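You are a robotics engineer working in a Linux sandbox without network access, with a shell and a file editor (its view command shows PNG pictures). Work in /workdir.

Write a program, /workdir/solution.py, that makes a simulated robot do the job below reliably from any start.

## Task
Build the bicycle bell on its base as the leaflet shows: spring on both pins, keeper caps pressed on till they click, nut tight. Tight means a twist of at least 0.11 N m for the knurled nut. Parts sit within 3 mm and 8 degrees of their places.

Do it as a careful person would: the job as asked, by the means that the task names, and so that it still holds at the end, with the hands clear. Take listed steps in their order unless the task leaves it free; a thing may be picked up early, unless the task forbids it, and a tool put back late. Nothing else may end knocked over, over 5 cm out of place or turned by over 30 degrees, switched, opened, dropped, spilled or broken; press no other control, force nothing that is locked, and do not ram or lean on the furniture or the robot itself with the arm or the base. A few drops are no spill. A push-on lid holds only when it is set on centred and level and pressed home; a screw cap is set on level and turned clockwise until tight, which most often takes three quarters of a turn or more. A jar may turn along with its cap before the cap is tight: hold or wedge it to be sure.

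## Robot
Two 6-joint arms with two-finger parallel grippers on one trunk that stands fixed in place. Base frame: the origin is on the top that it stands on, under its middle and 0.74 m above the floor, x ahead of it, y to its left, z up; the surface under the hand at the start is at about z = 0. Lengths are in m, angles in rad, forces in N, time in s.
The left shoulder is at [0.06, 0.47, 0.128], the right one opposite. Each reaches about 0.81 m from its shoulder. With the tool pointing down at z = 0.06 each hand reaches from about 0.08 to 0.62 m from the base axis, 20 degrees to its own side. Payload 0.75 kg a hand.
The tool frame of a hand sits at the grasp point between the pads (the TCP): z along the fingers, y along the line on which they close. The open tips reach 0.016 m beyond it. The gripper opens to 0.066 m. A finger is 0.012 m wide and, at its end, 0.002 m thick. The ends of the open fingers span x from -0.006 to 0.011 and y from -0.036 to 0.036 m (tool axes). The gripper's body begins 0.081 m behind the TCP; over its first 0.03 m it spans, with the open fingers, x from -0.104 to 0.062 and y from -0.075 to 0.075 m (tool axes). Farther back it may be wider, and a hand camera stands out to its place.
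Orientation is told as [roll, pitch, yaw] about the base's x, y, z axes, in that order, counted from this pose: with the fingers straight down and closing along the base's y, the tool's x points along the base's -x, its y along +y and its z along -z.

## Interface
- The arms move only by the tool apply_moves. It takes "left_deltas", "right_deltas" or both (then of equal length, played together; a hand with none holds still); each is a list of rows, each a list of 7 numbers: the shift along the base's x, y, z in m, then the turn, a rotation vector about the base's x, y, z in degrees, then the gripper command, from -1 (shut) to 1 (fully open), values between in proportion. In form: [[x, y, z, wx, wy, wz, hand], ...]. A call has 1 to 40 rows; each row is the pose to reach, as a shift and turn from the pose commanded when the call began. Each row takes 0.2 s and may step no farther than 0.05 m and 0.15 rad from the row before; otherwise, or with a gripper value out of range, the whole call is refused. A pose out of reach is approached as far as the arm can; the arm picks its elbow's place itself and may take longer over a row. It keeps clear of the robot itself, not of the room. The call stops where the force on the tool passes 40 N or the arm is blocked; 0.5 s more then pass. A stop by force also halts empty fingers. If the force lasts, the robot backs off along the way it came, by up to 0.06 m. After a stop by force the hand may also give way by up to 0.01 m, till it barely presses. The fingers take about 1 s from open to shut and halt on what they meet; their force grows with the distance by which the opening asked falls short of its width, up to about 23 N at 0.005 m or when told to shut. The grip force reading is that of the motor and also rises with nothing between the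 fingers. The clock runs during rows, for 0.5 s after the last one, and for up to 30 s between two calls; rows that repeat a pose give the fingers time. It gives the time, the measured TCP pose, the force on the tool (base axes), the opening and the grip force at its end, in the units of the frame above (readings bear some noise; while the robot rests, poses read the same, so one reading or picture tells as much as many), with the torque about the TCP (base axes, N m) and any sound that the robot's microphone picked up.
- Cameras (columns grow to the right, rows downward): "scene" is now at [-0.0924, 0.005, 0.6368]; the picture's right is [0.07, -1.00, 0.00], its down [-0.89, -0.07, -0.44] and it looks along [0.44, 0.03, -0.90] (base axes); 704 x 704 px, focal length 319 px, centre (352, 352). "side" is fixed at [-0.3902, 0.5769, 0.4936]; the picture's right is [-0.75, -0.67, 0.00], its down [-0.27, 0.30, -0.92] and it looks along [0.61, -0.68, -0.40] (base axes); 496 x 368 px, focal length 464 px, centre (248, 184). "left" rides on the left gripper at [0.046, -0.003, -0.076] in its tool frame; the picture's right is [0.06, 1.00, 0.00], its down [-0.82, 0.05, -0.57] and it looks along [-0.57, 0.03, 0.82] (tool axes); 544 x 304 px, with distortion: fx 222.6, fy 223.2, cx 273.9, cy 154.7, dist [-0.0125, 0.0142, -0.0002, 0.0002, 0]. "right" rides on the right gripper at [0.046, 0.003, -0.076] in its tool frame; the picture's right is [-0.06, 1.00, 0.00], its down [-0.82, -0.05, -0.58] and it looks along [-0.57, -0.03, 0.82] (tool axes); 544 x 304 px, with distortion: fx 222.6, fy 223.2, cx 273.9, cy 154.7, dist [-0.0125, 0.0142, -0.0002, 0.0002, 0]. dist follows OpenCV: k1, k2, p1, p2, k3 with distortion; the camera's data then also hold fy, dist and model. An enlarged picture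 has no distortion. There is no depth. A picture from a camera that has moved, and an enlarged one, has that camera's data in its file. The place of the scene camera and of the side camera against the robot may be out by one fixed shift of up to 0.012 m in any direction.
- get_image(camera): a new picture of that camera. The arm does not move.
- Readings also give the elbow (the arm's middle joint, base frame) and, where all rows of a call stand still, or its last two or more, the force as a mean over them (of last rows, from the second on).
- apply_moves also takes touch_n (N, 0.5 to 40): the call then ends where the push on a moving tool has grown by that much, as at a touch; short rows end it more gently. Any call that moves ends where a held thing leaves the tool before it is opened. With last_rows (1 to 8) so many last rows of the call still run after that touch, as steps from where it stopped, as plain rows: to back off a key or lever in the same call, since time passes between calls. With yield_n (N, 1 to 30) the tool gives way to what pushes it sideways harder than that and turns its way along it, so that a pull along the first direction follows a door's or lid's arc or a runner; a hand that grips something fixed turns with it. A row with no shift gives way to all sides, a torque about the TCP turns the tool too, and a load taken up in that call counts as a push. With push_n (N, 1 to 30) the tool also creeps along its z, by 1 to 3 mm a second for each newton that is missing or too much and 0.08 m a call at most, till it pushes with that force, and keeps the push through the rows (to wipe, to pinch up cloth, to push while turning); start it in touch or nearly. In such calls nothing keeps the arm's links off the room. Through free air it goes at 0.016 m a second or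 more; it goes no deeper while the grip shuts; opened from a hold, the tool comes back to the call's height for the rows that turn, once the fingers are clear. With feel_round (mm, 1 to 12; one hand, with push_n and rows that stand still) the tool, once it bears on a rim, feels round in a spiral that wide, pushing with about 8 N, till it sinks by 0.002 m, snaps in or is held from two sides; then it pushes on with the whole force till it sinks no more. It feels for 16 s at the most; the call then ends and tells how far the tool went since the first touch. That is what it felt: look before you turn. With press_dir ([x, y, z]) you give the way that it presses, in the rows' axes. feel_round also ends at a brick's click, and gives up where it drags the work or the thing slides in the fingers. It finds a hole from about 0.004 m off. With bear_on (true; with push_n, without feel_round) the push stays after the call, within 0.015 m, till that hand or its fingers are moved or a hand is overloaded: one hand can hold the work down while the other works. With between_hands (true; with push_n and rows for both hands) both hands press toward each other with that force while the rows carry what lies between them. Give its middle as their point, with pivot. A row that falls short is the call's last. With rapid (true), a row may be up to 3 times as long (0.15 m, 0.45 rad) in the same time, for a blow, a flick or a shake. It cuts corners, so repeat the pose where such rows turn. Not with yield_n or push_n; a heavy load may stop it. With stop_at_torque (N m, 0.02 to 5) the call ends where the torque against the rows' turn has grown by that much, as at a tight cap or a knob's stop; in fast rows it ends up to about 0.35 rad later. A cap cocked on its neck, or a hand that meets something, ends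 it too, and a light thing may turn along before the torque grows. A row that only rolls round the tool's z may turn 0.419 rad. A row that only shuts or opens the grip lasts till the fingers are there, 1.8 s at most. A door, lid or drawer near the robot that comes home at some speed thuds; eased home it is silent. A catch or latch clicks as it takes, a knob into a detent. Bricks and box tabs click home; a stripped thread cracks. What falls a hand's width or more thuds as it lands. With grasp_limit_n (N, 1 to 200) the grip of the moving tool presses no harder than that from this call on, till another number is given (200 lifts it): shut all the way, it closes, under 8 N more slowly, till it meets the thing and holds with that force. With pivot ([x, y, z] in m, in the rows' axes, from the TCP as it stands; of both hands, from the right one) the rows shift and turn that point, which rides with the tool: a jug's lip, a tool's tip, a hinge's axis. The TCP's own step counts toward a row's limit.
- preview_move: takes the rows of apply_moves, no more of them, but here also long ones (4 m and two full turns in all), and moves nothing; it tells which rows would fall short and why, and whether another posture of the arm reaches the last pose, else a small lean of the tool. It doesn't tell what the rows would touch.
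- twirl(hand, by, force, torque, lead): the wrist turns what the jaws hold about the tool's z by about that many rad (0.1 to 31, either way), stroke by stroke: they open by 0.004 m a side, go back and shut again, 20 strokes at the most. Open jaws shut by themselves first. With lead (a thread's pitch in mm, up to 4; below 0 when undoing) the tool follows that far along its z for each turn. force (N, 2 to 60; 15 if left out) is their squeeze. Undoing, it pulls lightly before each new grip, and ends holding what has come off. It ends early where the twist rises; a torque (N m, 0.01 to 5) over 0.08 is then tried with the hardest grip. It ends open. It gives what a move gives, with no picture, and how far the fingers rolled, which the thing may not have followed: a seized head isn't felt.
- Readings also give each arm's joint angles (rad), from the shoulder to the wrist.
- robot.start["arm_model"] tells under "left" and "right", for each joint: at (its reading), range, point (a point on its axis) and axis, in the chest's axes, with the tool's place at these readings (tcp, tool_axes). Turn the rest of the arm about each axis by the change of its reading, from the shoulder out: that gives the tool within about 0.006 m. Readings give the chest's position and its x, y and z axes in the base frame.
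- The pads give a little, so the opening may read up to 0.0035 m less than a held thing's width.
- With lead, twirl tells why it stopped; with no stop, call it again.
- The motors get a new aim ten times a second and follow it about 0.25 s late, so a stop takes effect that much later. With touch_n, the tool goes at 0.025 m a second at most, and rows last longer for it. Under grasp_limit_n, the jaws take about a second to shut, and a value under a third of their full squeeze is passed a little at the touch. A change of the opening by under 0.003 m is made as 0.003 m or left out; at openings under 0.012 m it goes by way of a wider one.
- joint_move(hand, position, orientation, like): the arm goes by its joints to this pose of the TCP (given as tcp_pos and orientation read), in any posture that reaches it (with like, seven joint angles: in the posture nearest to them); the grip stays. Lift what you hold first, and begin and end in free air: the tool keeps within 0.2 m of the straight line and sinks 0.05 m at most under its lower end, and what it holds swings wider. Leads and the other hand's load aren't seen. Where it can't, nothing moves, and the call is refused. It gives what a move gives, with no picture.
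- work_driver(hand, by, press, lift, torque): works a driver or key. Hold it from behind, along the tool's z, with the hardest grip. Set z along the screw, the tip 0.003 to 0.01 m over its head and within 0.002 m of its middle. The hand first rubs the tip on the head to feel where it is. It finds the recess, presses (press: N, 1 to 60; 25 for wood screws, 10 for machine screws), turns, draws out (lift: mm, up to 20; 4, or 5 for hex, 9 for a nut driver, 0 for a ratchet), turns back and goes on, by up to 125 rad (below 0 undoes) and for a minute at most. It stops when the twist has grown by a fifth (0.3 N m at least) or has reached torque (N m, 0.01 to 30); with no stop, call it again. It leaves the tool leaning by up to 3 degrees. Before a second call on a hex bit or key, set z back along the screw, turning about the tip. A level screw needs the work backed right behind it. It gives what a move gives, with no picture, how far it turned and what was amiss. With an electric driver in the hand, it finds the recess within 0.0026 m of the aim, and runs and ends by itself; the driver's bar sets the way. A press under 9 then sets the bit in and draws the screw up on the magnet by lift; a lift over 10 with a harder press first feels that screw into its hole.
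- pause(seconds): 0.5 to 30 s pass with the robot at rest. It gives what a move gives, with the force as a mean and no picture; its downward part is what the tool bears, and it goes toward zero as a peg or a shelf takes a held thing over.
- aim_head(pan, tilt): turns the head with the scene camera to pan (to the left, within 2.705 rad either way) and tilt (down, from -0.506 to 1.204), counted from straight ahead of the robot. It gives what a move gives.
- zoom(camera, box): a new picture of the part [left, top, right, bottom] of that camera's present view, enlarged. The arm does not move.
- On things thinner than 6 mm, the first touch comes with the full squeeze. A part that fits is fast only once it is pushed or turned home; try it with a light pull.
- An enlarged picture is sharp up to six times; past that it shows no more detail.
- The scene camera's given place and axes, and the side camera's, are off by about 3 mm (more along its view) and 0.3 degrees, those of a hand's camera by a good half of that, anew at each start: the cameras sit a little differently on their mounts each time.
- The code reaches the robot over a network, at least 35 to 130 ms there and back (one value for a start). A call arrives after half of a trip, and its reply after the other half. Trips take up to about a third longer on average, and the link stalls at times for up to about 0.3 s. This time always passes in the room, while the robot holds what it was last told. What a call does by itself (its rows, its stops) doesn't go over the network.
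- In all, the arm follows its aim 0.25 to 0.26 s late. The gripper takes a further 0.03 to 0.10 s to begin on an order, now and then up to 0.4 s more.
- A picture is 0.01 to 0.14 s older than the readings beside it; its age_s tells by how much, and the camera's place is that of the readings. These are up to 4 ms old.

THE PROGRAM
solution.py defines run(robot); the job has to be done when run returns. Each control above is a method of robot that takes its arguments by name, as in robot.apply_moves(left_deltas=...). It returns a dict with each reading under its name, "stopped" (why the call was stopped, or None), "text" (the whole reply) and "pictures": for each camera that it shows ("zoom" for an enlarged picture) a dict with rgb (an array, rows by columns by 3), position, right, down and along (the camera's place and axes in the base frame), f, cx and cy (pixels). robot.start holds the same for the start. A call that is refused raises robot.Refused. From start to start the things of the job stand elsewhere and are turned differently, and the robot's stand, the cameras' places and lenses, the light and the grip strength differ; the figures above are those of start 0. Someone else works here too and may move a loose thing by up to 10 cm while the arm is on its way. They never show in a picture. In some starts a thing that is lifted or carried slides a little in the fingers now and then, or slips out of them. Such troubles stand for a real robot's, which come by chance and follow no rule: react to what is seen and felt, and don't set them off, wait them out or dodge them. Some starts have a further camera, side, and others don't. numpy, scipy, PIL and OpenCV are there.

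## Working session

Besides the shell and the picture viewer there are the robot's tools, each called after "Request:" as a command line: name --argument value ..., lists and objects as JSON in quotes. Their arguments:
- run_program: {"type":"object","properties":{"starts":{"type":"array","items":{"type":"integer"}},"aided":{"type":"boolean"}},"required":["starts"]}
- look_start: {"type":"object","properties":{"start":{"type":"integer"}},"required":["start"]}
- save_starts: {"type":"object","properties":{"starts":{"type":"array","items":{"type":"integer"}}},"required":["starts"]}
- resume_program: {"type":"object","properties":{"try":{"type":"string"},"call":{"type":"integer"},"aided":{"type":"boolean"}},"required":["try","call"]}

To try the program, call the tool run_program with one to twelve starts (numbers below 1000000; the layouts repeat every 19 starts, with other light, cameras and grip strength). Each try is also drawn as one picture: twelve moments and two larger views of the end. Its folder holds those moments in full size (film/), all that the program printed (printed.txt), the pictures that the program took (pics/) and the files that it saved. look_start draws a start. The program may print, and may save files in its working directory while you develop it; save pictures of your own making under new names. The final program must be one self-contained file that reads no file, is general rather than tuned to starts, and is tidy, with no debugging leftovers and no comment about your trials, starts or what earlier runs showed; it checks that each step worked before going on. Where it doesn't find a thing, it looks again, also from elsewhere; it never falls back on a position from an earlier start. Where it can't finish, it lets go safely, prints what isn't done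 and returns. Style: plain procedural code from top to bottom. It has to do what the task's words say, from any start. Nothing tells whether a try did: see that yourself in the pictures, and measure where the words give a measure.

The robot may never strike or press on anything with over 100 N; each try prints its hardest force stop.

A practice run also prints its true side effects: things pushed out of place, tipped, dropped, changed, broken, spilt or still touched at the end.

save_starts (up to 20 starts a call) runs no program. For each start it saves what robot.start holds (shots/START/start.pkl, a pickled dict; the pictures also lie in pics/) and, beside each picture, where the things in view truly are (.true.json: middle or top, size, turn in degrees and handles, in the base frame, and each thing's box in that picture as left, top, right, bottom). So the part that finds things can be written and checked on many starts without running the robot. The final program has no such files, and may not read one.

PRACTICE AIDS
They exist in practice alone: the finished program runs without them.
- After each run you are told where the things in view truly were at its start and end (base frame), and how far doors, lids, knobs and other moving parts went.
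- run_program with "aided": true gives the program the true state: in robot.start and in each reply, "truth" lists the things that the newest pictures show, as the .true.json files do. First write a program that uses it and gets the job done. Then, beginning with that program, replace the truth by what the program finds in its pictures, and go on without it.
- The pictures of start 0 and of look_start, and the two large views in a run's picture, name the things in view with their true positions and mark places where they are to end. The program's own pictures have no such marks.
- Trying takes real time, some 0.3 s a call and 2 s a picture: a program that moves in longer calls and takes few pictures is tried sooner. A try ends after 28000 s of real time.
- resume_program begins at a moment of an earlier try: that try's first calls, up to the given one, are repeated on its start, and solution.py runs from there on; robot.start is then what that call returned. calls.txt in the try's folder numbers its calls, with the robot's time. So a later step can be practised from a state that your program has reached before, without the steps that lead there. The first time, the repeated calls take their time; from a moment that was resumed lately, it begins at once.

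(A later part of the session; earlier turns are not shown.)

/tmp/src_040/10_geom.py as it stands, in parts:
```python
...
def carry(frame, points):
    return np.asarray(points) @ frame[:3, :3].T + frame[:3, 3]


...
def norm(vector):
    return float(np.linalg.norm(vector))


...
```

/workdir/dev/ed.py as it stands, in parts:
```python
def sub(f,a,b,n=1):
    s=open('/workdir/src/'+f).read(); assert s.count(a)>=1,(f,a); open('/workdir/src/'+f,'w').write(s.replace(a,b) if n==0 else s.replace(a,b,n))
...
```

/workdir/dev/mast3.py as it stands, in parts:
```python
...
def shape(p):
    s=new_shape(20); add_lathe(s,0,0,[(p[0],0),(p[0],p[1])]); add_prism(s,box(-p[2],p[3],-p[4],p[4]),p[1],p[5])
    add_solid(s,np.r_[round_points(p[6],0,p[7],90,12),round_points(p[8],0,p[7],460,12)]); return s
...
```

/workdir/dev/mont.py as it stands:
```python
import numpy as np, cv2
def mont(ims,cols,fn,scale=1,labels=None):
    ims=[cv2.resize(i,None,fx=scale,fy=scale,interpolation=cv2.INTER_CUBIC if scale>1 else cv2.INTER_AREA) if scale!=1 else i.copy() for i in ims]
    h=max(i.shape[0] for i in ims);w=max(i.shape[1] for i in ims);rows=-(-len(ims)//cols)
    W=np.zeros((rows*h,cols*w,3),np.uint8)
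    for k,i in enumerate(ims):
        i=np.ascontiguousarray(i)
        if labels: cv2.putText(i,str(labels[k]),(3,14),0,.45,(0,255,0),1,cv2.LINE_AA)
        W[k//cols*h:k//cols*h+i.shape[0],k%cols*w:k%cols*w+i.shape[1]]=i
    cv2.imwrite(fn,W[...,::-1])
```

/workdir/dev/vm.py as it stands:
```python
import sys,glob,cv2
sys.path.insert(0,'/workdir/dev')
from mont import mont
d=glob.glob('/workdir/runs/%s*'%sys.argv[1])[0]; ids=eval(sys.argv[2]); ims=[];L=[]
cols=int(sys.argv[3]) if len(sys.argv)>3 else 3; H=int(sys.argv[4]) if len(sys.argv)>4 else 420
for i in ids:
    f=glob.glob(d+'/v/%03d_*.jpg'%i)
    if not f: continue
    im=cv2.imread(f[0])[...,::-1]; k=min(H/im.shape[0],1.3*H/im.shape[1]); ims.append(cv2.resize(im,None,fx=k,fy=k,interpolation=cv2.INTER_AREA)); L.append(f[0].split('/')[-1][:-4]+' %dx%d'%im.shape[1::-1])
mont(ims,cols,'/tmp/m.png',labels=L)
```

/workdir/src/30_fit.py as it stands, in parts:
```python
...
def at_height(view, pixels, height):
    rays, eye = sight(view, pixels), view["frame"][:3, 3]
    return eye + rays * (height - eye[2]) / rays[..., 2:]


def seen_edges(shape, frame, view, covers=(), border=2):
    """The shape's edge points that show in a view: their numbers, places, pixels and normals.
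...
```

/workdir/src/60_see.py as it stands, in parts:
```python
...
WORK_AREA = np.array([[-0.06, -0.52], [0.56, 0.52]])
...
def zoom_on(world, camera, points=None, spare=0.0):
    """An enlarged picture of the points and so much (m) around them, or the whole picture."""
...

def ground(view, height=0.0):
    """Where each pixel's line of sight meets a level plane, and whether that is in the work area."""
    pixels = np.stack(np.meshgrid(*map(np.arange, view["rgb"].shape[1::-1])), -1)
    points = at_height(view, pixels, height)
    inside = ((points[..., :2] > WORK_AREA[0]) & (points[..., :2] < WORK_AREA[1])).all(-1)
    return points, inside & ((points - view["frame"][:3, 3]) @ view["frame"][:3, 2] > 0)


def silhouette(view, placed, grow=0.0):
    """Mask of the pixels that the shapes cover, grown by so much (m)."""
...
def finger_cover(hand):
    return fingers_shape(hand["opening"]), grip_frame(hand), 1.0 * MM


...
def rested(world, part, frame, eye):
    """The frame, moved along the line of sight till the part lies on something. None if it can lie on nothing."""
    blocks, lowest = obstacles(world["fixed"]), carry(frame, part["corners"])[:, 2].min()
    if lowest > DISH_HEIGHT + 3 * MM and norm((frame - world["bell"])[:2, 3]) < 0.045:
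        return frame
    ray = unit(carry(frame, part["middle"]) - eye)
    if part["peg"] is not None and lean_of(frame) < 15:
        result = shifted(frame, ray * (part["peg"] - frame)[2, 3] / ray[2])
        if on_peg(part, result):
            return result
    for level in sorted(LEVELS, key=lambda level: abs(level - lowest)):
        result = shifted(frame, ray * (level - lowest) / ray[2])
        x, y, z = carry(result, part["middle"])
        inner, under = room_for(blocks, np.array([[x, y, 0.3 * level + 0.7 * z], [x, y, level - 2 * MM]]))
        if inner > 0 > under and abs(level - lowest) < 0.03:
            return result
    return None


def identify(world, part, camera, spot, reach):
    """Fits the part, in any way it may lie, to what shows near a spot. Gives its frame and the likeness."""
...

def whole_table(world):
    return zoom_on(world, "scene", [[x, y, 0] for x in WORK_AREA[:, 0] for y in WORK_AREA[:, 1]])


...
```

Request:
resume_program --try "041_start4" --call 262 --aided true

```text
start 4: the program ran to its end; ended at 999 s after 587 calls; force stops 0; side effects: none; picture: runs/042_start4/film.png
truly, at the start (base frame, m): thumb lever middle [0.311, 0.153, 0.032], turned -85.0 degrees; return spring middle [0.327, 0.057, 0.025], turned -85.0 degrees; step gear middle [0.223, 0.152, 0.027], turned -85.0 degrees; bell rotor middle [0.161, -0.21, 0.013], turned 136.0 degrees; striker ring middle [0.294, -0.287, 0.025], turned -88.0 degrees; striker ring middle [0.296, -0.342, 0.025], turned -88.0 degrees; bell dome middle [0.411, -0.207, 0.024], turned -89.0 degrees; keeper cap middle [0.298, -0.392, 0.024], turned -88.0 degrees; keeper cap middle [0.299, -0.436, 0.024], turned -88.0 degrees; knurled nut middle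 [0.296, -0.225, 0.007], turned -161.0 degrees; dome board middle [0.352, -0.355, 0.013], turned -88.0 degrees; leaflet middle [0.613, -0.14, 0.133], turned -96.0 degrees
truly, at the end (base frame, m): thumb lever middle [0.261, -0.079, 0.088], turned -95.0 degrees; return spring middle [0.247, -0.107, 0.082], turned -63.0 degrees; step gear middle [0.223, 0.153, 0.027], turned -85.0 degrees; bell rotor middle [0.161, -0.21, 0.013], turned 136.0 degrees; striker ring middle [0.294, -0.287, 0.025], turned -88.0 degrees; striker ring middle [0.296, -0.342, 0.025], turned -88.0 degrees; bell dome middle [0.411, -0.207, 0.024], turned -89.0 degrees; keeper cap middle [0.298, -0.392, 0.024], turned -88.0 degrees; keeper cap middle [0.299, -0.436, 0.024], turned -88.0 degrees; knurled nut middle [0.296, -0.225, 0.007], turned -161.0 degrees; dome board middle [0.352, -0.355, 0.013], turned -88.0 degrees; gear board middle [0.278, 0.102, 0.016], turned -85.0 degrees
Trouble with the spring: the fingers missed it
Trouble with the spring: stopped in row 2 (right hand): the held thing left the tool; the commanded pose is now the measured one
Trouble with the spring: it lies otherwise than it seemed
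Trouble with the spring: the fingers did not get down to it
Trouble with the spring: it does not go onto its pin
Trouble with the spring: stopped in row 5 (right hand): the held thing left the tool; the commanded pose is now the measured one
Trouble with the spring: what was taken for it is something else
Trouble with the spring: the fingers missed it
Not done: spring, gear, rotor, first ring, second ring, first cap, second cap, dome, nut
time 612
```

```bash
cd /workdir; grep -n 'MISHAP\|== \|identify \|####\|CHAOS\|put down\|shut\|REPLY\|off spring\|seated\|short' runs/042_start4/dbg.txt | cut -c1-190
```

```text
1:#### checkpoint 262 spring t=144
6:  identify spring right [ 286. -117.    3.] 1 1.15
7:== pinch right 42.0
31:  shut 0.0
32:MISHAP spring the fingers missed it
40:#### checkpoint 296 spring t=171
45:  identify spring right [ 284. -115.    3.] 4 0.77 | true [ 281. -113.    3.] 180
46:== pinch right 48.0
72:  shut 5.6
73:  REPLY stopped in row 2 (right hand): the held thing left the tool; the commanded pose is now the measured one stopped in row 2 (right hand): the held thing left the tool; the commanded 
74:MISHAP spring stopped in row 2 (right hand): the held thing left the tool; the commanded pose is now the measured one
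81:#### checkpoint 334 spring t=206
97:  identify spring scene [333.  63.  17.] 54 0.05 | true [ 281. -113.    3.] 180
99:  identify spring scene [ 284. -114.    3.] 38 0.16 | true [ 281. -113.    3.] 180
101:  identify spring scene [ 283. -115.    3.] 34 0.24 | true [ 281. -113.    3.] 180
106:  identify spring right [331.  54.  25.] 1 0.02 | true [ 281. -113.    3.] 180
111:  identify spring right [333.  62.  17.] 65 0.02 | true [ 281. -113.    3.] 180
113:  identify spring right [ 285. -115.    3.] 6 0.95 | true [ 281. -113.    3.] 180
115:  REPLY None right hand out of reach, approached as far as the arm can: row 14 (row 14: joint 5 at its end (1 is at the shoulder); short by 0.003 m and 0.105 rad)
119:  identify spring right [ 283. -115.    3.] 26 0.72 | true [ 281. -113.    3.] 180
120:== pinch right 48.05
145:  shut 5.9
151:  put down [120.    40.     4.79] 10.0
169:  short 2.83
180:#### checkpoint 423 spring t=296
185:  identify spring right [123.  43.   3.] 2 1.0 | true [117.  49.   3.] 180
186:== plan spring right 0.0
201:MISHAP spring it lies otherwise than it seemed
210:#### checkpoint 447 spring t=310
211:== plan spring right 24.0
217:  REPLY None right hand out of reach, approached as far as the arm can: row 2 (row 2: the arm is stretched; short by 0.005 m and 0.052 rad)
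218:MISHAP spring the fingers did not get down to it
221:  REPLY None right hand out of reach, approached as far as the arm can: row 1 (row 1: the arm is stretched; short by 0.005 m and 0.0 rad)
224:  REPLY None right hand out of reach, approached as far as the arm can: row 1 (row 1: the arm is stretched; short by 0.006 m and 0.0 rad)
228:  REPLY None right hand out of reach, approached as far as the arm can: row 1 (row 1: the arm is stretched; short by 0.005 m and 0.0 rad)
231:  REPLY None right hand out of reach, approached as far as the arm can: row 1 (row 1: the arm is stretched; short by 0.006 m and 0.0 rad)
233:#### checkpoint 462 spring t=317
238:  identify spring right [123.  43.   3.] 3 0.87 | true [117.  49.   3.] 180
239:== plan spring right 0.0
264:  shut 39.4 0.61 [ 0.34 -0.4  -1.58]
322:  short 0.67
327:  off spring [0.46 1.42 3.76 1.55 1.44 5.91] 1.83 4.37
328:  seated False [ 0.95  1.36  4.92 -3.56  2.44  1.73]
380:  short 3.91
387:  off spring [ 7.57 -2.28  6.01 -0.01 -0.94  6.18] -13.46 8.85
388:  seated False [  3.29  -0.9    6.71   1.18   8.77 -13.52]
453:  short 3.13
460:  off spring [0.11 0.32 6.24 1.1  0.39 8.97] 2.08 9.68
461:  seated False [ 1.65 -0.42  7.47 -5.23 -8.24  1.95]
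511:  short 6.18
516:  off spring [-0.16  0.32  9.42 -0.3   0.34  8.63] -0.23 2.26
517:  seated False [-0.36  0.17  9.03  1.49  1.66 -0.33]
573:  short 3.54
580:  off spring [0.64 0.46 7.25 0.06 0.59 4.84] 0.28 34.7
581:  seated False [-1.56  0.81  4.78  6.88 33.94  0.13]
582:MISHAP spring it does not go onto its pin
591:  put down [ 80.   -80.     9.12] 10.0
593:  REPLY stopped in row 5 (right hand): the held thing left the tool; the commanded pose is now the measured one stopped in row 5 (right hand): the held thing left the tool; the commanded
594:MISHAP spring stopped in row 5 (right hand): the held thing left the tool; the commanded pose is now the measured one
595:#### checkpoint 728 spring t=482
611:  identify spring scene [333.  64.  17.] 54 0.05 | true [ 246. -106.   82.] 177
619:  identify spring right [336.  52.  22.] 72 0.02 | true [ 246. -106.   82.] 177
624:  identify spring right [333.  41.  17.] 90 0.02 | true [ 246. -106.   82.] 177
626:  identify spring right [ 253. -175.    9.] 90 0.02 | true [ 246. -106.   82.] 177
628:  identify spring right [254. 577.   3.] 12 0.31 | true [ 246. -106.   82.] 177
636:  identify spring right [340.  63.  17.] 0 0.0 | true [ 246. -106.   82.] 177
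642:  identify spring left [245. 592.   3.] 68 0.0 | true [ 246. -106.   82.] 177
647:  identify spring left [266. 604.   3.] 76 0.11 | true [ 246. -106.   82.] 177
648:MISHAP spring what was taken for it is something else
649:#### checkpoint 776 spring t=540
666:  identify spring scene [329.  56.  17.] 77 0.03 | true [ 246. -106.   82.] 177
674:  identify spring right [334.  54.  17.] 87 0.02 | true [ 246. -106.   82.] 177
679:  identify spring right [332.  57.  17.] 8 0.02 | true [ 246. -106.   82.] 177
681:  identify spring right [ 254. -174.    9.] 88 0.02 | true [ 246. -106.   82.] 177
683:  identify spring right [270. 577.   3.] 12 0.26 | true [ 246. -106.   82.] 177
688:  identify spring right [ 248. -103.   89.] 3 0.63 | true [ 246. -106.   82.] 177
693:  identify spring right [ 251. -108.   86.] 1 0.92 | true [ 246. -106.   82.] 177
694:== plan spring right 12.0
718:  shut 43.2 -0.04 [ 0.96 -2.38 -2.45]
719:MISHAP spring the fingers missed it
```

View /workdir/runs/042_start4/film.png

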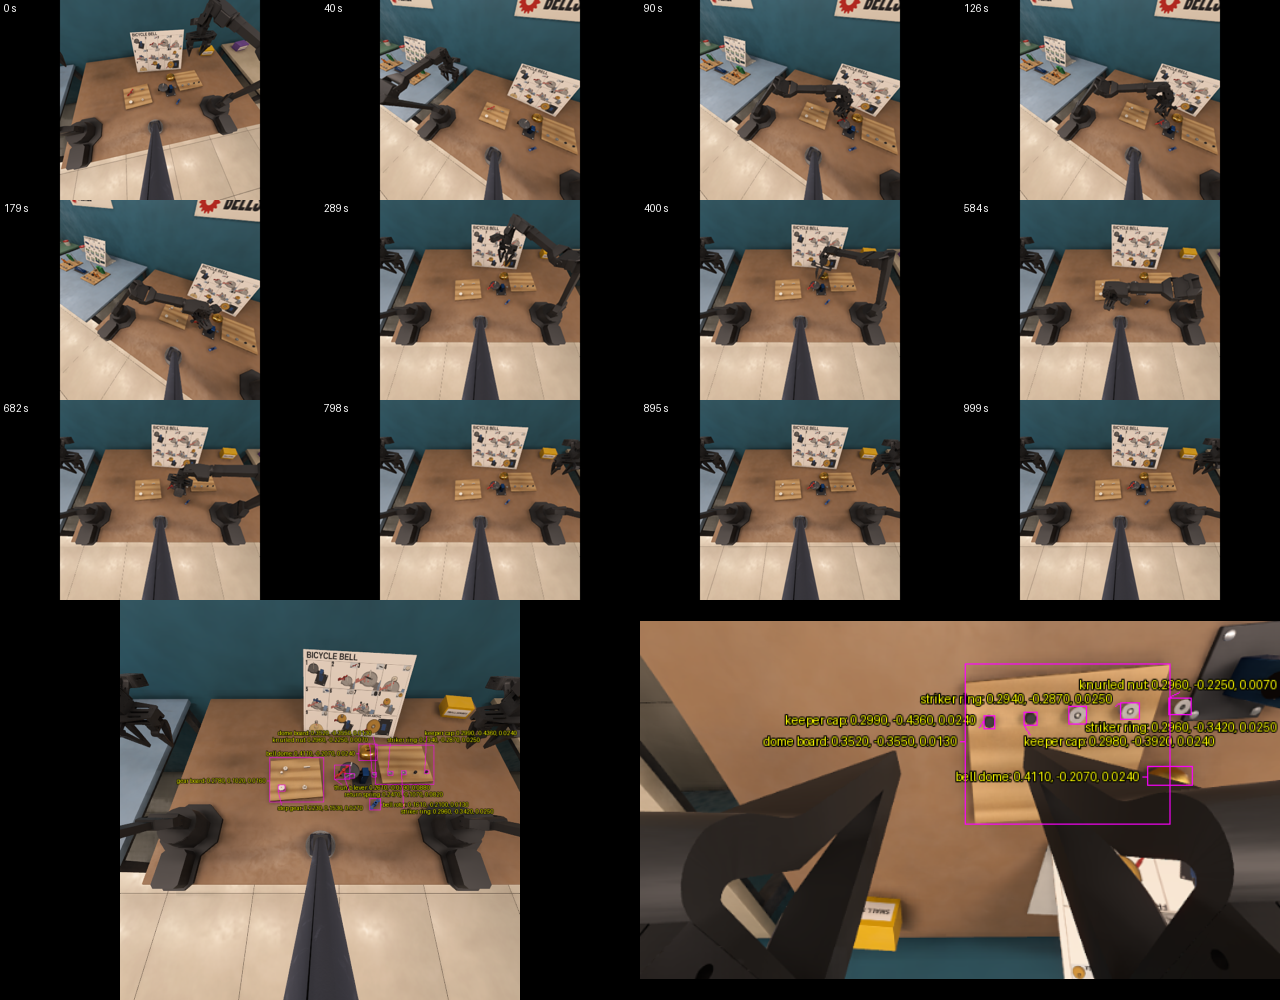

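```bash
cd /workdir; sed -n 264,328p runs/042_start4/dbg.txt | cut -c1-170; sed -n 7,31p runs/042_start4/dbg.txt | cut -c1-170
```

```text
  shut 39.4 0.61 [ 0.34 -0.4  -1.58]
  [v46 spring]
  part spring 0.43 [ 0.49 -0.1  -0.42 -0.13 -0.03  0.1 ]
   rise [0.43 2.63 5.19] [ 0.4  -0.09  0.15] [0.3, -1.4, -3.7]
   rise [0.65 3.03 9.28] [ 0.69 -0.14  0.07] [0.5, 6.8, -2.6]
   rise [ 0.15  2.23 19.27] [ 0.99 -0.14  0.04] [0.7, 14.0, -2.1]
   rise [-0.29 -2.14 30.9 ] [ 0.18 -0.01  0.1 ] [-0.1, -0.4, -4.3]
   rise [-0.05  0.63 38.88] [ 0.68 -0.14  0.07] [0.1, -2.2, -3.8]
  [v47 spring]
  part spring 0.45 [-0.05 -0.03  0.14  0.69 -0.55  0.22]
  travel right 4 [30. 36. 19.] [30. 19.]
  [v48 spring]
  part spring 0.2 [-2.42 -0.03 -0.21 -0.72  2.31 -0.2 ]
  [v49 spring]
  part spring 0.41 [-0.54  0.13 -0.78  4.23  5.63  4.68]
  [v50 fixed]
  fixed 0.64 [ 0.13 -3.31 -2.1  -0.5   0.33 -0.7 ] [ 5.86 -7.16  2.8 ] [1.95 1.34 0.12]
  [v51 fixed]
  fixed 0.75 [ 0.09  0.05  0.39 -0.25 -0.4   0.12] [ 5.08 -5.04  4.79] [1.87 0.75 0.83]
  [v52 lever]
  part lever 0.64 [-0.15  0.    0.34 -2.9  -1.95 -0.67]
  at [-2.86  2.8  85.34  4.25  6.88  5.06]
   sink 21.0 [ -0.71   1.43 -39.6 ] [-0.11 -0.04  0.16] F3
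   sink 13.9 [  0.63   0.04 -25.91] [-0.08  0.07  0.16] F2
   sink 9.1 [ -0.01   0.14 -16.41] [-0.14  0.08  0.16] F2
   sink 5.7 [  0.05   0.06 -10.01] [-0.09  0.07  0.1 ] F2
   sink 5.0 [ 0.19 -0.2  -5.01] [-0.08  0.07  0.16] F3
   sink 5.0 [-0.2  -0.31 -1.21] [-0.08  0.07  0.16] F3
  [v53 spring]
  part spring 0.38 [-0.12  0.35 -0.01 -3.01 -4.35  1.85]
  [v54 spring]
  part spring 0.41 [-0.03  0.38  0.24 -4.02 -5.83  2.35]
  [v55 fixed]
  fixed 0.71 [ 0.33  1.06  0.48  0.37 -0.01  0.53] [ 5.73 -5.5   4.56] [2.33 0.71 0.71]
  [v56 lever]
  part lever 0.55 [-0.11  0.17  0.79 -2.39 -1.88  0.27]
  at [-0.51 -0.14 26.2  -3.32 -4.39  1.31]
   sink 4.1 [ 0.1  -0.33 -6.61] [ 1.47  1.47 -0.53] F3
   sink 3.0 [ 0.86 -0.29 -4.  ] [ 1.45  1.36 -0.53] F3
   sink 4.0 [ 0.04 -0.28 -0.3 ] [ 1.39  1.37 -0.53] F3
  [v57 spring]
  part spring 0.38 [ 0.14 -0.26  0.17 -0.11  0.77  0.11]
  [v58 spring]
  part spring 0.43 [ 0.13 -0.23  0.03 -1.11 -0.14  0.56]
  [v59 fixed]
  fixed 0.73 [-0.05 -0.47 -0.23 -0.13  0.04 -0.03] [ 5.4  -6.05  4.09] [2.17 1.03 0.17]
  at [-0.06  0.21 15.1  -1.37 -0.65  0.68]
   sink 3.7 [ 0.88 -0.42 -4.46] [ 0.72 -0.05 -0.28] F3
   sink 0.0 [ 0.88 -0.42 -4.36] [ 0.73 -0.05 -0.16] F2
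   sink 0.0 [ 0.91 -0.06 -4.16] [ 0.72 -0.05 -0.16] F1
   sink 0.0 [ 0.81  0.34 -4.06] [ 0.72 -0.05 -0.16] F0
   sink 0.0 [ 0.76  0.43 -4.06] [ 0.72 -0.05 -0.16] F0
   sink 0.0 [ 0.67  0.38 -4.06] [ 0.72 -0.05 -0.16] F1
   sink 2.0 [ 0.44  0.23 -2.56] [ 0.82 -0.12 -0.16] F0
   sink 2.6 [-1.01  0.26 -1.27] [ 0.61 -0.02 -0.16] F1
   sink 1.3 [-1.45 -0.08 -0.87] [ 0.44  0.01 -0.16] F4
   sink 0.9 [-1.45  0.05  0.33] [ 0.33  0.03 -0.15] F5
   sink 1.4 [-1.31  0.01 -0.67] [ 0.33  0.03 -0.15] F4
  short 0.67
  [v60 spring]
  part spring 0.52 [ 0.37  0.28  1.47 -3.29  2.48  1.67]
  [v61 fixed]
  fixed 0.72 [-0.08 -0.13 -0.06 -0.06  0.01  0.1 ] [ 5.42 -5.67  4.3 ] [2.2  0.9  0.21]
  off spring [0.46 1.42 3.76 1.55 1.44 5.91] 1.83 4.37
  seated False [ 0.95  1.36  4.92 -3.56  2.44  1.73]
== pinch right 42.0
  travel right 5 [19. 32. 33. 21.] [19. 21.]
  [v3 around]
  around 0.52 1329 [-4.96  0.4  -2.69 -1.67  0.77  0.6 ]
  [v4 spring]
  part spring 0.49 [ 5.42 -1.46  4.17  3.12 -2.46  0.29]
   sink 16.8 [ -6.29  19.98 -22.92] [-0.41 -0.1  -0.17] F1
   sink 10.9 [ -3.59  12.68 -12.99] [ 0.13 -0.14 -0.19] F2
   sink 6.5 [-2.3   6.95 -8.09] [ 0.28 -0.22 -0.08] F2
   sink 5.0 [-1.46  4.72 -4.29] [ 0.2  -0.2  -0.11] F2
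   sink 6.5 [ 0.55 -0.41  0.59] [ 0.37 -0.34 -0.16] F3
  [v5 spring]
  part spring 0.45 [-0.37 -0.32 -1.35 -0.82  0.68  0.43]
   sink 6.4 [-2.12  8.92 -6.29] [ 0.37 -0.06  0.43] F3
   sink 3.8 [-0.89  3.85 -3.96] [-0.03 -0.28 -0.06] F2
   sink 3.0 [-0.52  2.54 -2.56] [-0.11 -0.26 -0.04] F2
   sink 3.6 [-0.29  0.2  -0.24] [-0.14 -0.14 -0.02] F2
  [v6 spring]
  part spring 0.4 [ 0.41 -0.91 -0.16 -1.51  0.31 -0.24]
   sink 4.2 [-0.78  5.58 -5.94] [-0.09 -0.28 -0.04] F2
   sink 2.9 [-1.    2.35 -4.04] [-0.24 -0.24 -0.06] F3
   sink 2.0 [-0.76  2.19 -3.22] [-0.2  -0.13 -0.06] F3
   sink 2.0 [-0.68  0.93 -2.22] [-0.24 -0.13 -0.02] F3
   sink 2.4 [ 0.42  0.34 -0.52] [-0.24 -0.13 -0.02] F2
  shut 0.0
```

```bash
cd /workdir; sed -n 595,647p runs/042_start4/dbg.txt | cut -c1-150 | grep -v '  fixed\|board'; grep -n 'MISHAP\|== \|identify \|####\|around' runs/041_start18/dbg.txt | sed -n 14,50p | cut -c1-150
```

```text
#### checkpoint 728 spring t=482
  travel right 4 [47. 52. 33.] [47. 33.]
  [v113 around]
  around 0.53 1077 [ 0.81  0.31 -0.32 -0.25 -0.15 -0.62]
  [v114 fixed]
  [v115 fixed]
  [v116 lever]
  part lever 0.51 [ 0.12  0.55  0.15 -0.31 -1.46 -3.28]
  [v117 spring]
  part spring 0.17 [-0.48 -0.47  0.08 -0.12  0.11  0.38]
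  [v118 spring]
  part spring 0.18 [-0.61 -0.33  2.82  0.49  0.62  0.71]
  travel right 4 [ 39.  50. 102.] [ 39. 102.]
  [v119 identify]
  identify spring scene [333.  64.  17.] 54 0.05 | true [ 246. -106.   82.] 177
  travel right 4 [103.  95.  75.] [103.  75.]
  [v120 around]
  around 0.54 1991 [ 1.12  0.39 -1.34 -1.02  0.29 -0.74]
  travel right 4 [79. 50. 49.] [79. 49.]
  [v121 around]
  around 0.53 2400 [ 0.31 -2.16 -2.97 -1.37  0.38 -0.63]
  [v122 identify]
  identify spring right [336.  52.  22.] 72 0.02 | true [ 246. -106.   82.] 177
  travel right 4 [57. 57. 53.] [57. 53.]
  [v123 around]
  around 0.51 1997 [ 1.48 -2.25 -1.57 -0.69  0.32 -0.08]
  [v124 identify]
  identify spring right [333.  41.  17.] 90 0.02 | true [ 246. -106.   82.] 177
  [v125 identify]
  identify spring right [ 253. -175.    9.] 90 0.02 | true [ 246. -106.   82.] 177
  [v126 identify]
  identify spring right [254. 577.   3.] 12 0.31 | true [ 246. -106.   82.] 177
  travel right 5 [48. 63. 39. 35.] [48. 35.]
  [v127 around]
  around 0.55 1321 [ 1.49 -1.86  0.2  -0.27 -0.23 -0.14]
  travel right 4 [39. 45. 50.] [39. 50.]
  [v128 around]
  around 0.54 1996 [ 1.07 -0.   -0.94 -0.15 -0.56  0.26]
  [v129 identify]
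  identify spring right [340.  63.  17.] 0 0.0 | true [ 246. -106.   82.] 177
  travel right 4 [ 45.  41. 104.] [ 45. 104.]
  travel left 4 [102.  63.  58.] [102.  58.]
  [v130 around]
  around 0.53 665 [ 1.92 -1.34  0.57  0.05 -0.18 -1.2 ]
  [v131 identify]
  identify spring left [245. 592.   3.] 68 0.0 | true [ 246. -106.   82.] 177
  travel left 4 [63. 33. 36.] [63. 36.]
  [v132 around]
  around 0.0 0 [0. 0. 0. 0. 0. 0.]
  [v133 identify]
  identify spring left [266. 604.   3.] 76 0.11 | true [ 246. -106.   82.] 177
136:== knock 235
137:== centre left 0.0
174:#### checkpoint 141 spring t=137
175:== centre left 0.0
213:== plan spring left -12.0
248:MISHAP spring CHAOS the held thing left the tool
249:#### checkpoint 205 spring t=178
251:  [v51 around]
252:  around 0.57 2269 [-0.18  1.34 -0.52 -0.16  0.33  0.47]
265:  identify spring scene [227. 122.  17.] 70 0.04 | true [154.  68.  84.] 46
267:  identify spring scene [228. 122.  17.] 70 0.03 | true [154.  68.  84.] 46
269:  identify spring scene [ 562. -508.    3.] 64 0.34 | true [154.  68.  84.] 46
271:  [v60 around]
272:  around 0.53 1465 [ 0.91 -0.04 -0.3   0.15 -0.21 -0.08]
274:  identify spring left [227. 125.  25.] 0 0.01 | true [154.  68.  84.] 46
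276:  [v62 around]
277:  around 0.52 1933 [-0.61  2.09 -2.91  0.12  0.49 -0.6 ]
279:  identify spring left [211. -41.   3.] 9 0.03 | true [154.  68.  84.] 46
281:  [v64 around]
282:  around 0.5 2188 [-0.36  2.38 -2.57 -0.01  0.46 -1.28]
285:  [v65 around]
286:  around 0.49 1970 [-1.77  2.94  2.33  0.03 -0.77 -1.34]
288:  identify spring right [227. 118.  17.] 73 0.02 | true [154.  68.  84.] 46
290:  identify spring right [125. -38.   9.] 32 0.01 | true [154.  68.  84.] 46
292:  [v68 around]
293:  around 0.49 1796 [-4.05 -2.57 -5.25 -0.01 -0.67 -0.31]
295:  identify spring right [235. 130.  17.] 0 0.0 | true [154.  68.  84.] 46
297:  [v70 around]
298:  around 0.5 1568 [ 0.23 -1.69 -4.65  0.2  -0.05 -1.41]
300:  identify spring right [ 566. -515.    3.] 84 0.0 | true [154.  68.  84.] 46
302:  [v72 around]
303:  around 0.0 0 [0. 0. 0. 0. 0. 0.]
305:  identify spring right [ 525. -494.    3.] 65 0.0 | true [154.  68.  84.] 46
306:MISHAP spring what was taken for it is something else
307:#### checkpoint 258 spring t=271
309:  [v74 around]
310:  around 0.48 1421 [-0.78 -1.57 -3.38 -0.18 -0.01 -0.01]
```

```bash
cd /workdir; python dev/vm.py 042_start4 "[114,121,118,132]" 2 400; cp /tmp/m.png /tmp/m1.png; python dev/vm.py 041_start18 "[53,62,55,72]" 2 400; python -c "
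import cv2,numpy as np
a=cv2.imread('/tmp/m1.png');b=cv2.imread('/tmp/m.png');w=max(a.shape[1],b.shape[1])
f=lambda x:cv2.copyMakeBorder(x,0,0,0,w-x.shape[1],0)
cv2.imwrite('/tmp/m.png',np.r_[f(a),f(b)])"
```

```text
(no output)
```

View /tmp/m.png

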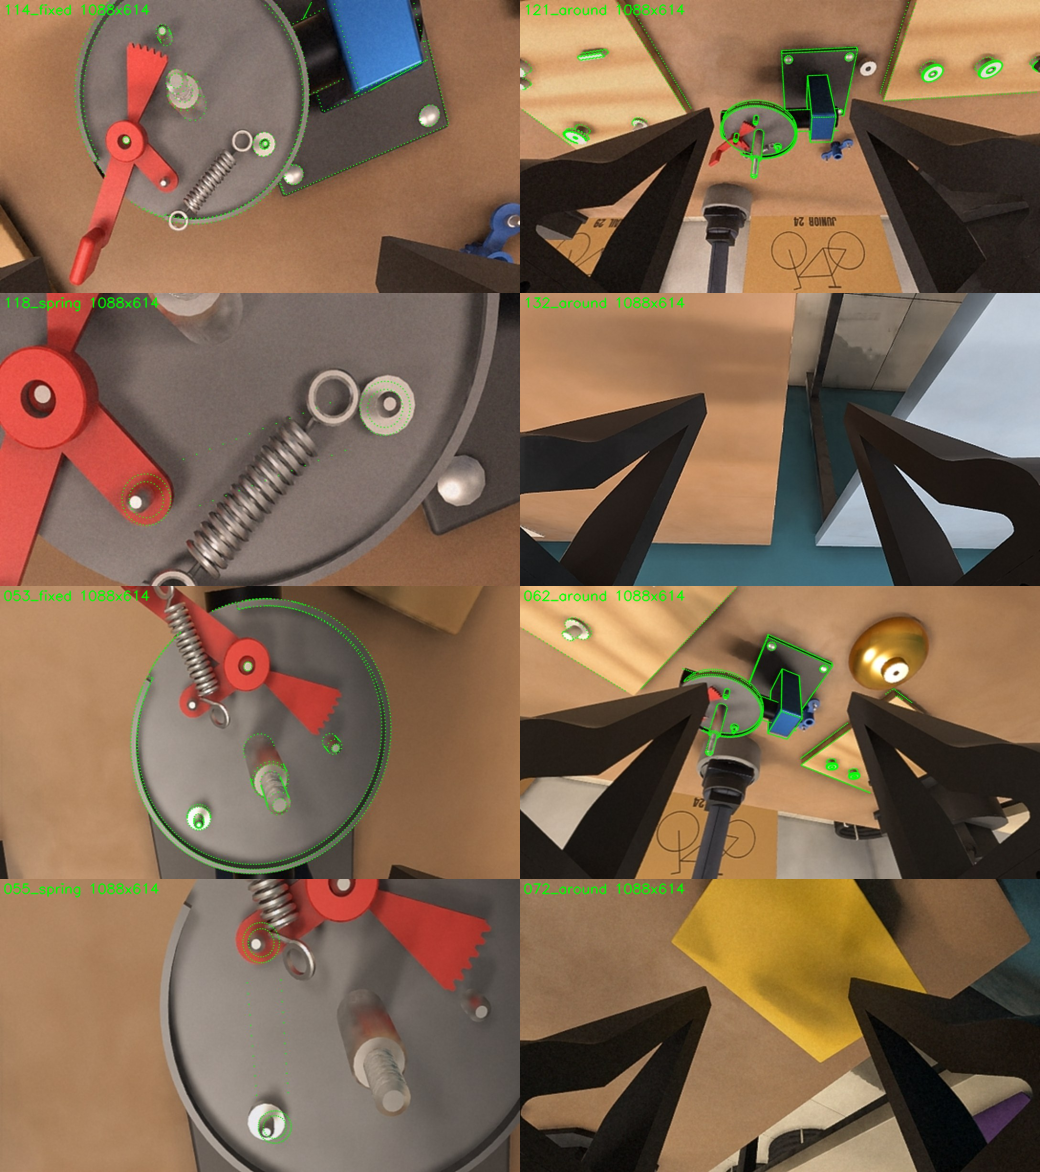

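```bash
cd /workdir; cat src/30_fit.py; sed -n '/^def new_part/,/^def parts_in_order/p' src/20_shapes.py
```

```text
# ---------------------------------------------------------------- fitting shapes to pictures

def prepared(picture):
    """Adds the camera's pose and the colour gradients to a picture."""
    axes = np.array([picture["right"], picture["down"], picture["along"]]).T
    view = dict(picture, frame=pose(picture["position"], Rotation.from_matrix(axes).as_matrix()))
    smooth = cv2.GaussianBlur(picture["rgb"].astype(np.float32), (0, 0), 0.9)
    gain = 1.0 / (cv2.blur(smooth.mean(2), (9, 9)) + 60.0)[..., None]
    view["smooth"], view["size"] = smooth, np.array(smooth.shape[1::-1])
    view["gx"] = cv2.Sobel(smooth, cv2.CV_32F, 1, 0, scale=0.125) * gain
    view["gy"] = cv2.Sobel(smooth, cv2.CV_32F, 0, 1, scale=0.125) * gain
    view["grain"] = max(0.003, float(np.median(np.sqrt((view["gx"][::3, ::3] ** 2).sum(2)))))
    return view


def project(view, points):
    local = carry(inverse(view["frame"]), points)
    return local[..., :2] / local[..., 2:].clip(1e-3) * view["f"] + [view["cx"], view["cy"]] - 0.5


def sight(view, pixels):
    """Directions of the lines of sight through pixels."""
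    flat = (np.asarray(pixels, float) + 0.5 - [view["cx"], view["cy"]]) / view["f"]
    return unit(np.concatenate([flat, np.ones_like(flat[..., :1])], -1) @ view["frame"][:3, :3].T)


def at_height(view, pixels, height):
    rays, eye = sight(view, pixels), view["frame"][:3, 3]
    return eye + rays * (height - eye[2]) / rays[..., 2:]


def seen_edges(shape, frame, view, covers=(), border=2):
    """The shape's edge points that show in a view: their numbers, places, pixels and normals.

    A shape may consist of pieces, each of which may hide those after it."""
    if "pieces" in shape:
        placed = [(piece, frame @ place, MM) for piece, place in shape["pieces"]]
        found = [seen_edges(piece, place, view, [*covers, *placed[:index]], border)
                 for index, (piece, place, _) in enumerate(placed)]
        return tuple(np.concatenate(items) for items in zip(*found))
    eye = view["frame"][:3, 3]
    points, tangents = outlines(shape, carry(inverse(frame), eye))
    points, tangents = carry(frame, points), tangents @ frame[:3, :3].T
    pixels = project(view, points)
    ways = project(view, points + 0.1 * MM * tangents) - pixels
    height, width = view["rgb"].shape[:2]
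    lengths = np.linalg.norm(ways, axis=1) * np.linalg.norm(points - eye, axis=1) / (0.1 * MM * view["f"])
    keep = np.flatnonzero((pixels > border).all(1) & (pixels < [width - 1 - border, height - 1 - border]).all(1)
                          & (lengths > 0.3))
    keep = keep[~hidden(shape, frame, eye, points[keep])]
    for cover, place, slack in covers:
        keep = keep[~hidden(cover, place, eye, points[keep], slack)]
    return keep, points[keep], pixels[keep], unit(ways[keep]) @ [[0, 1], [-1, 0]]


def edge_peaks(view, pixels, normals, reach):
    """Offsets and strengths (0 to 1) of the picture's edges along each normal."""
    steps = np.arange(-reach - 1, reach + 2, dtype=np.float32)
    ways = normals @ [[0, -1], [1, 0]]
    spots = (pixels[:, None] + steps[None, :, None] * normals[:, None]).astype(np.float32)
    gx = gy = 0
    for slide in (-1.5, 0.0, 1.5):
        grid = spots + (slide * ways[:, None]).astype(np.float32)
        gx = gx + cv2.remap(view["gx"], grid, None, cv2.INTER_LINEAR) / 3
        gy = gy + cv2.remap(view["gy"], grid, None, cv2.INTER_LINEAR) / 3
    across = np.linalg.norm(gx * normals[:, None, :1] + gy * normals[:, None, 1:], axis=2)
    along = np.linalg.norm(gx * ways[:, None, :1] + gy * ways[:, None, 1:], axis=2)
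    before, here, after = across[:, :-2], across[:, 1:-1], across[:, 2:]
    offsets = steps[1:-1] + 0.5 * (before - after) / np.minimum(before - 2 * here + after, -1e-9)
    excess = (here - 2.0 * along[:, 1:-1] - view["grain"]).clip(0)
    peaks = (here > before) & (here >= after)
    return np.where(peaks, offsets, 0), peaks * excess / (excess + 0.012)


def edge_slopes(view, origin, points, normals):
    """How each edge moves along its normal, in pixels, when the shape is nudged."""
    local = carry(inverse(view["frame"]), points)
    slopes = np.c_[normals, -(normals * local[:, :2]).sum(1) / local[:, 2]] * view["f"] / local[:, 2:]
    slopes = slopes @ view["frame"][:3, :3].T
    return np.c_[slopes, np.cross(points - origin, slopes)]


def spread(across, up, tilt, yaw):
    """Covariance of a pose from spreads in mm and degrees."""
    return np.diag(np.r_[np.array([across, across, up]) * MM, np.radians([tilt, tilt, yaw])] ** 2)


def refine(shape, frame, views, prior, covariance, covers=(), widths=(4.0, 2.0, 1.0, 0.7)):
    """Pulls the shape's edges onto the pictures' edges. Gives the frame, the match and its covariance."""
    stiffness = np.linalg.inv(covariance)
    match, hessian = 0.0, stiffness
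    for width in widths:
        found = []
        for view in views:
            _, points, pixels, normals = seen_edges(shape, frame, view, covers)
            if len(points):
                found.append((edge_slopes(view, frame[:3, 3], points, normals),
                              *edge_peaks(view, pixels, normals, int(2.5 * width + 1.5))))
        if sum(len(item[0]) for item in found) < 12:
            return frame, 0.0, covariance
        slopes, offsets, strengths = (np.concatenate(items) for items in zip(*found))
        step, off_prior = np.zeros(6), gap(prior, frame)
        for _ in range(5):
            misses = offsets - (slopes @ step)[:, None]
            pulls = strengths * np.exp(-0.5 * (misses / width) ** 2)
            totals = pulls.sum(1)
            aims = (pulls * offsets).sum(1) / (totals + 1e-9)
            weights = totals / (totals + 0.3) * min(0.5, 100 / len(slopes)) / width ** 2
            hessian = slopes.T @ (weights[:, None] * slopes) + stiffness
            step = np.linalg.solve(hessian, slopes.T @ (weights * aims) - stiffness @ off_prior)
        match = float(pulls.max(1).mean())
        frame = nudged(frame, step)
    return frame, match, np.linalg.inv(hessian)


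def edge_maps(view):
    """For each of twelve directions, how strong an edge lies near each pixel."""
    if "maps" not in view:
        gx, gy = view["gx"], view["gy"]
        xx, xy, yy = (gx * gx).sum(2), (gx * gy).sum(2), (gy * gy).sum(2)
        view["maps"] = []
        for angle in np.arange(12) * np.pi / 12:
            c, s = math.cos(angle), math.sin(angle)
            across = (c * c * xx + 2 * c * s * xy + s * s * yy).clip(0)
            excess = (np.sqrt(across) - 1.5 * np.sqrt((xx + yy - across).clip(0)) - 1.5 * view["grain"]).clip(0)
            near = cv2.GaussianBlur(cv2.dilate(excess / (excess + 0.015), np.ones((3, 3), np.uint8)), (0, 0), 1.0)
            view["maps"].append(near - 0.6 * cv2.blur(near, (21, 21)))
    return view["maps"]


def slide(shape, frame, view, reach, covers=(), count=1):
    """Slides the shape's edges over the picture, up to reach pixels. Gives the best scores and pixel shifts."""
    _, _, pixels, normals = seen_edges(shape, frame, view, covers, border=-reach // 2)
    if len(pixels) < 12:
        return []
    chosen = np.linspace(0, len(pixels) - 1, min(len(pixels), 300)).astype(int)
    bins = np.round(np.arctan2(normals[chosen, 1], normals[chosen, 0]) * 12 / np.pi).astype(int) % 12
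    maps, (height, width) = edge_maps(view), view["rgb"].shape[:2]
    scores = np.zeros((2 * reach + 1, 2 * reach + 1), np.float32)
    for (u, v), index in zip(np.round(pixels[chosen]).astype(int) - reach, bins):
        left, top = max(u, 0), max(v, 0)
        right, bottom = min(u + 2 * reach + 1, width), min(v + 2 * reach + 1, height)
        if right > left and bottom > top:
            scores[top - v:bottom - v, left - u:right - u] += maps[index][top:bottom, left:right]
    best = []
    for _ in range(count):
        _, score, _, spot = cv2.minMaxLoc(scores)
        best.append((score / len(chosen), np.array(spot) - reach))
        cv2.circle(scores, spot, 6, -1e3, -1)
    return best


def moved_in_view(frame, view, shift, covariance):
    """The likeliest shift of the frame that moves its image by so many pixels."""
    origin = frame[:3, 3]
    start, eye = project(view, origin), view["frame"][:3, 3]
    ray = sight(view, start + shift)
    stiffness = np.linalg.inv(covariance[:3, :3])
    return shifted(frame, eye + ray * (ray @ stiffness @ (origin - eye)) / (ray @ stiffness @ ray) - origin)


def fits_near(shape, guesses, views, covariance, reach, covers=(), tries=6):
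    """The likeliest fits near the guessed frames, searched within reach (m) in the first view.

    The first guess is also tried where it stands."""
    view, starts = views[0], []
    for guess in guesses:
        pixels = int(np.clip(reach * view["f"] / norm(guess[:3, 3] - view["frame"][:3, 3]), 3, 200))
        for score, shift in slide(shape, guess, view, pixels, covers, 2):
            starts.append((score, moved_in_view(guess, view, shift, covariance)))
    starts.sort(key=lambda item: -item[0])
    starts = [start for score, start in starts[:tries] if score >= 0.6 * starts[0][0]] + guesses[:1]
    return [refine(shape, start, views, start, covariance, covers) for start in starts]


def locate(*arguments):
    """The best of those fits: its frame, its match and its covariance."""
    return max(fits_near(*arguments), key=lambda item: item[1])

def new_part(kind, shape, colour, width, band, floor, entry, period=0.0, **more):
    """A part and its way of being held (all in mm).

    The fingers close on the width around the height band, with their tips at floor, or by one of shallows higher.
    Its bore meets the pin at the height entry above its seat. It looks the same after a turn by period,
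    which is 0 if it is round. Its seat lies on its host, or else in the dish; rest tells of its peg on a board.
    It is let go at the height drop above its seat, or up to slack higher."""
    corners = np.concatenate([solid["corners"] for solid in shape["solids"]])
    middle = (corners.min(0) + corners.max(0)) / 2
    return {"kind": kind, "name": kind, "shape": shape, "colour": colour, "width": width * MM, "band": band * MM,
            "floor": floor * MM, "entry": entry * MM, "period": period, "corners": corners, "middle": middle,
            "radius": np.linalg.norm(corners - middle, axis=1).max(),
            "host": None, "rest": None, "peg": None, "pegged": "rest" in more, "drop": 0.4 * MM, "slack": 2.5 * MM, "squeeze": 200, "shallows": (0,), "least_tilt": -180, "swing": 0, "yaws": np.arange(0, max(1, period), 15),
            "frame": None, "over_bell": False, "sure": False, "built": False, "fast": False, "decoys": [], "doubt": 0.33, "failed": [], **more}


def parts_in_order():
```

```bash
cd /workdir; cat > /tmp/e2.py <<'EOF'
exec(open('/workdir/dev/ed.py').read())
sub('60_see.py','''        if inner > 0 > under and abs(level - lowest) < 0.03:
''','''        if inner > 0 > under and abs(level - lowest) < 0.03 and in_work_area(np.array([x, y])):
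''')
sub('60_see.py','''def ground(view, height=0.0):''','''def in_work_area(points):
    return ((points[..., :2] > WORK_AREA[0]) & (points[..., :2] < WORK_AREA[1])).all(-1)


def ground(view, height=0.0):''')
sub('60_see.py','''    inside = ((points[..., :2] > WORK_AREA[0]) & (points[..., :2] < WORK_AREA[1])).all(-1)
    return points, inside & ((points''','''    return points, in_work_area(points) & ((points''')
sub('60_see.py','''def whole_table(world):''','''def strange_spots(world, part, view):
    """The places in the dish with the most edges that nothing known accounts for."""
    placed = [(world["stand"], world["bell"])] + [(other["shape"], other["frame"]) for other in world["parts"] if other["built"]]
    ribbed = [(world["post"], world["bell"])] + [(other["shape"], other["frame"]) for other in world["parts"]
                                                 if other["built"] and other["kind"] == "spring"]
    scale, level = view["f"] / norm((world["bell"] - view["frame"])[:3, 3]), DISH_HEIGHT + 6 * MM
    edges = np.sqrt((view["gx"] ** 2 + view["gy"] ** 2).sum(2))
    edges = (edges - 3 * view["grain"]).clip(0, 0.05)
    for pixel in seen_edges(dict(pieces=placed[::-1]), np.eye(4), view)[2]:
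        cv2.circle(edges, np.round(pixel).astype(int), round(1.3 * MM * scale), 0, -1)
    edges[silhouette(view, ribbed + [finger_cover(world["hands"][view["camera"]])[:2]], 1.5 * MM)] = 0
    edges[np.linalg.norm((ground(view, level)[0] - world["bell"][:3, 3])[..., :2], axis=2) > 0.045] = 0
    density, spots = cv2.GaussianBlur(edges, (0, 0), 0.5 * part["radius"] * scale), []
    for _ in range(3):
        pixel = cv2.minMaxLoc(density)[3]
        cv2.circle(density, pixel, round(part["radius"] * scale), 0, -1)
        spots.append(at_height(view, pixel, level))
    return spots


def seek_in_dish(world, part, hand):
    """The best fit of a part among the things in the dish, as a hand's camera shows it."""
    view = zoom_on(world, hand["name"], carry(world["bell"], world["dish"]["points"]), 0.01)
    fits = [identify(world, part, hand["name"], spot, 0.004 + 0.4 * part["radius"]) for spot in strange_spots(world, part, view)]
    return max(fits, key=lambda item: item[1])


def whole_table(world):''')
EOF
python /tmp/e2.py; for r in 033_start0 033_start7 033_start6 033_start1; do echo $r; grep -n 'MISHAP\|####\|identify ' runs/$r/dbg.txt | cut -c1-130 | awk '/CHAOS/{c=1} c' | grep -B2 -A1 ' [89][0-9]\.\] [0-9]*$' | head -14; done
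```

```text
033_start0
712:MISHAP first ring CHAOS the held thing left the tool
713:#### checkpoint 588 first ring t=770
716:  identify first ring scene [64. 97.  9.] 89 0.68 | true [222.  64.  80.] 180
718:  identify first ring scene [-20. 229.   9.] 78 0.02 | true [222.  64.  80.] 180
720:  identify first ring scene [-55. 306.   4.] 19 0.02 | true [222.  64.  80.] 180
722:  identify first ring scene [64. 97.  9.] 89 0.68 | true [222.  64.  80.] 180
724:  identify first ring scene [-21. 238.   2.] 3 0.02 | true [222.  64.  80.] 180
726:  identify first ring scene [-12. 312.   9.] 89 0.01 | true [222.  64.  80.] 180
728:  identify first ring scene [-14. 314.   3.] 10 0.01 | true [222.  64.  80.] 180
733:  identify first ring left [62. 98.  9.] 86 0.38 | true [222.  64.  80.] 180
738:  identify first ring left [64. 90.  9.] 89 0.27 | true [222.  64.  80.] 180
779:#### checkpoint 651 first ring t=875
784:  identify first ring left [ 51. 107.   4.] 15 0.25 | true [222.  64.  80.] 180
789:  identify first ring left [50. 91.  9.] 88 0.23 | true [222.  64.  80.] 180
033_start7
465:MISHAP first ring CHAOS the held thing left the tool
466:#### checkpoint 357 first ring t=363
482:  identify first ring right [148.  65.  87.] 88 0.1 | true [163.  79.  86.] 124
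494:  identify first ring left [202.  45.  15.] 81 0.13 | true [163.  79.  86.] 124
503:  identify first ring right [152. -12.  10.] 18 0.02 | true [163.  79.  86.] 124
505:  identify first ring right [210.   5.   9.] 89 0.08 | true [163.  79.  86.] 124
507:  identify first ring right [210.  -7.   9.] 86 0.1 | true [163.  79.  86.] 124
520:  identify first ring right [ 131. -304.    2.] 5 0.27 | true [ 148. -138.   25.] 0
--
1321:MISHAP second ring CHAOS the held thing left the tool
1328:#### checkpoint 1080 second ring t=1202
1331:  identify second ring scene [179. 109.  81.] 9 0.46 | true [183. 113.  81.] 10
1333:  identify second ring scene [179. 109.  81.] 9 0.46 | true [183. 113.  81.] 10
1335:  identify second ring scene [ 184. -356.    3.] 8 0.47 | true [163.  79.  86.] 123
033_start6
429:MISHAP rotor CHAOS the held thing left the tool
430:#### checkpoint 343 rotor t=333
449:  identify rotor left [266.  45.  93.] 39 0.19 | true [270.  40.  91.] 0
477:MISHAP rotor it was not found
478:#### checkpoint 399 rotor t=430
487:  identify rotor left [276.  44.  98.] 27 0.13 | true [270.  40.  91.] 0
500:  identify rotor left [265.  45.  93.] 39 0.18 | true [270.  40.  91.] 0
528:MISHAP rotor it was not found
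529:#### checkpoint 458 rotor t=534
538:  identify rotor left [280.  44.  91.] 179 0.13 | true [270.  40.  91.] 0
551:  identify rotor left [264.  43.  93.] 26 0.18 | true [270.  40.  91.] 0
579:MISHAP rotor it was not found
580:#### checkpoint 517 rotor t=638
589:  identify rotor left [277.  45.  91.] 55 0.12 | true [270.  40.  91.] 0
033_start1
300:MISHAP gear CHAOS the held thing left the tool
301:#### checkpoint 245 gear t=271
307:  identify gear left [335.  18.  85.] 165 0.61 | true [335.  17.  85.] 167
309:  identify gear left [360. -34.  19.] 87 0.08 | true [335.  17.  85.] 167
315:  identify gear right [335.  18.  85.] 167 0.67 | true [335.  17.  85.] 167
366:MISHAP gear stopped in row 13 (right hand): the held thing left the tool; the commanded pose is now the measured one
```

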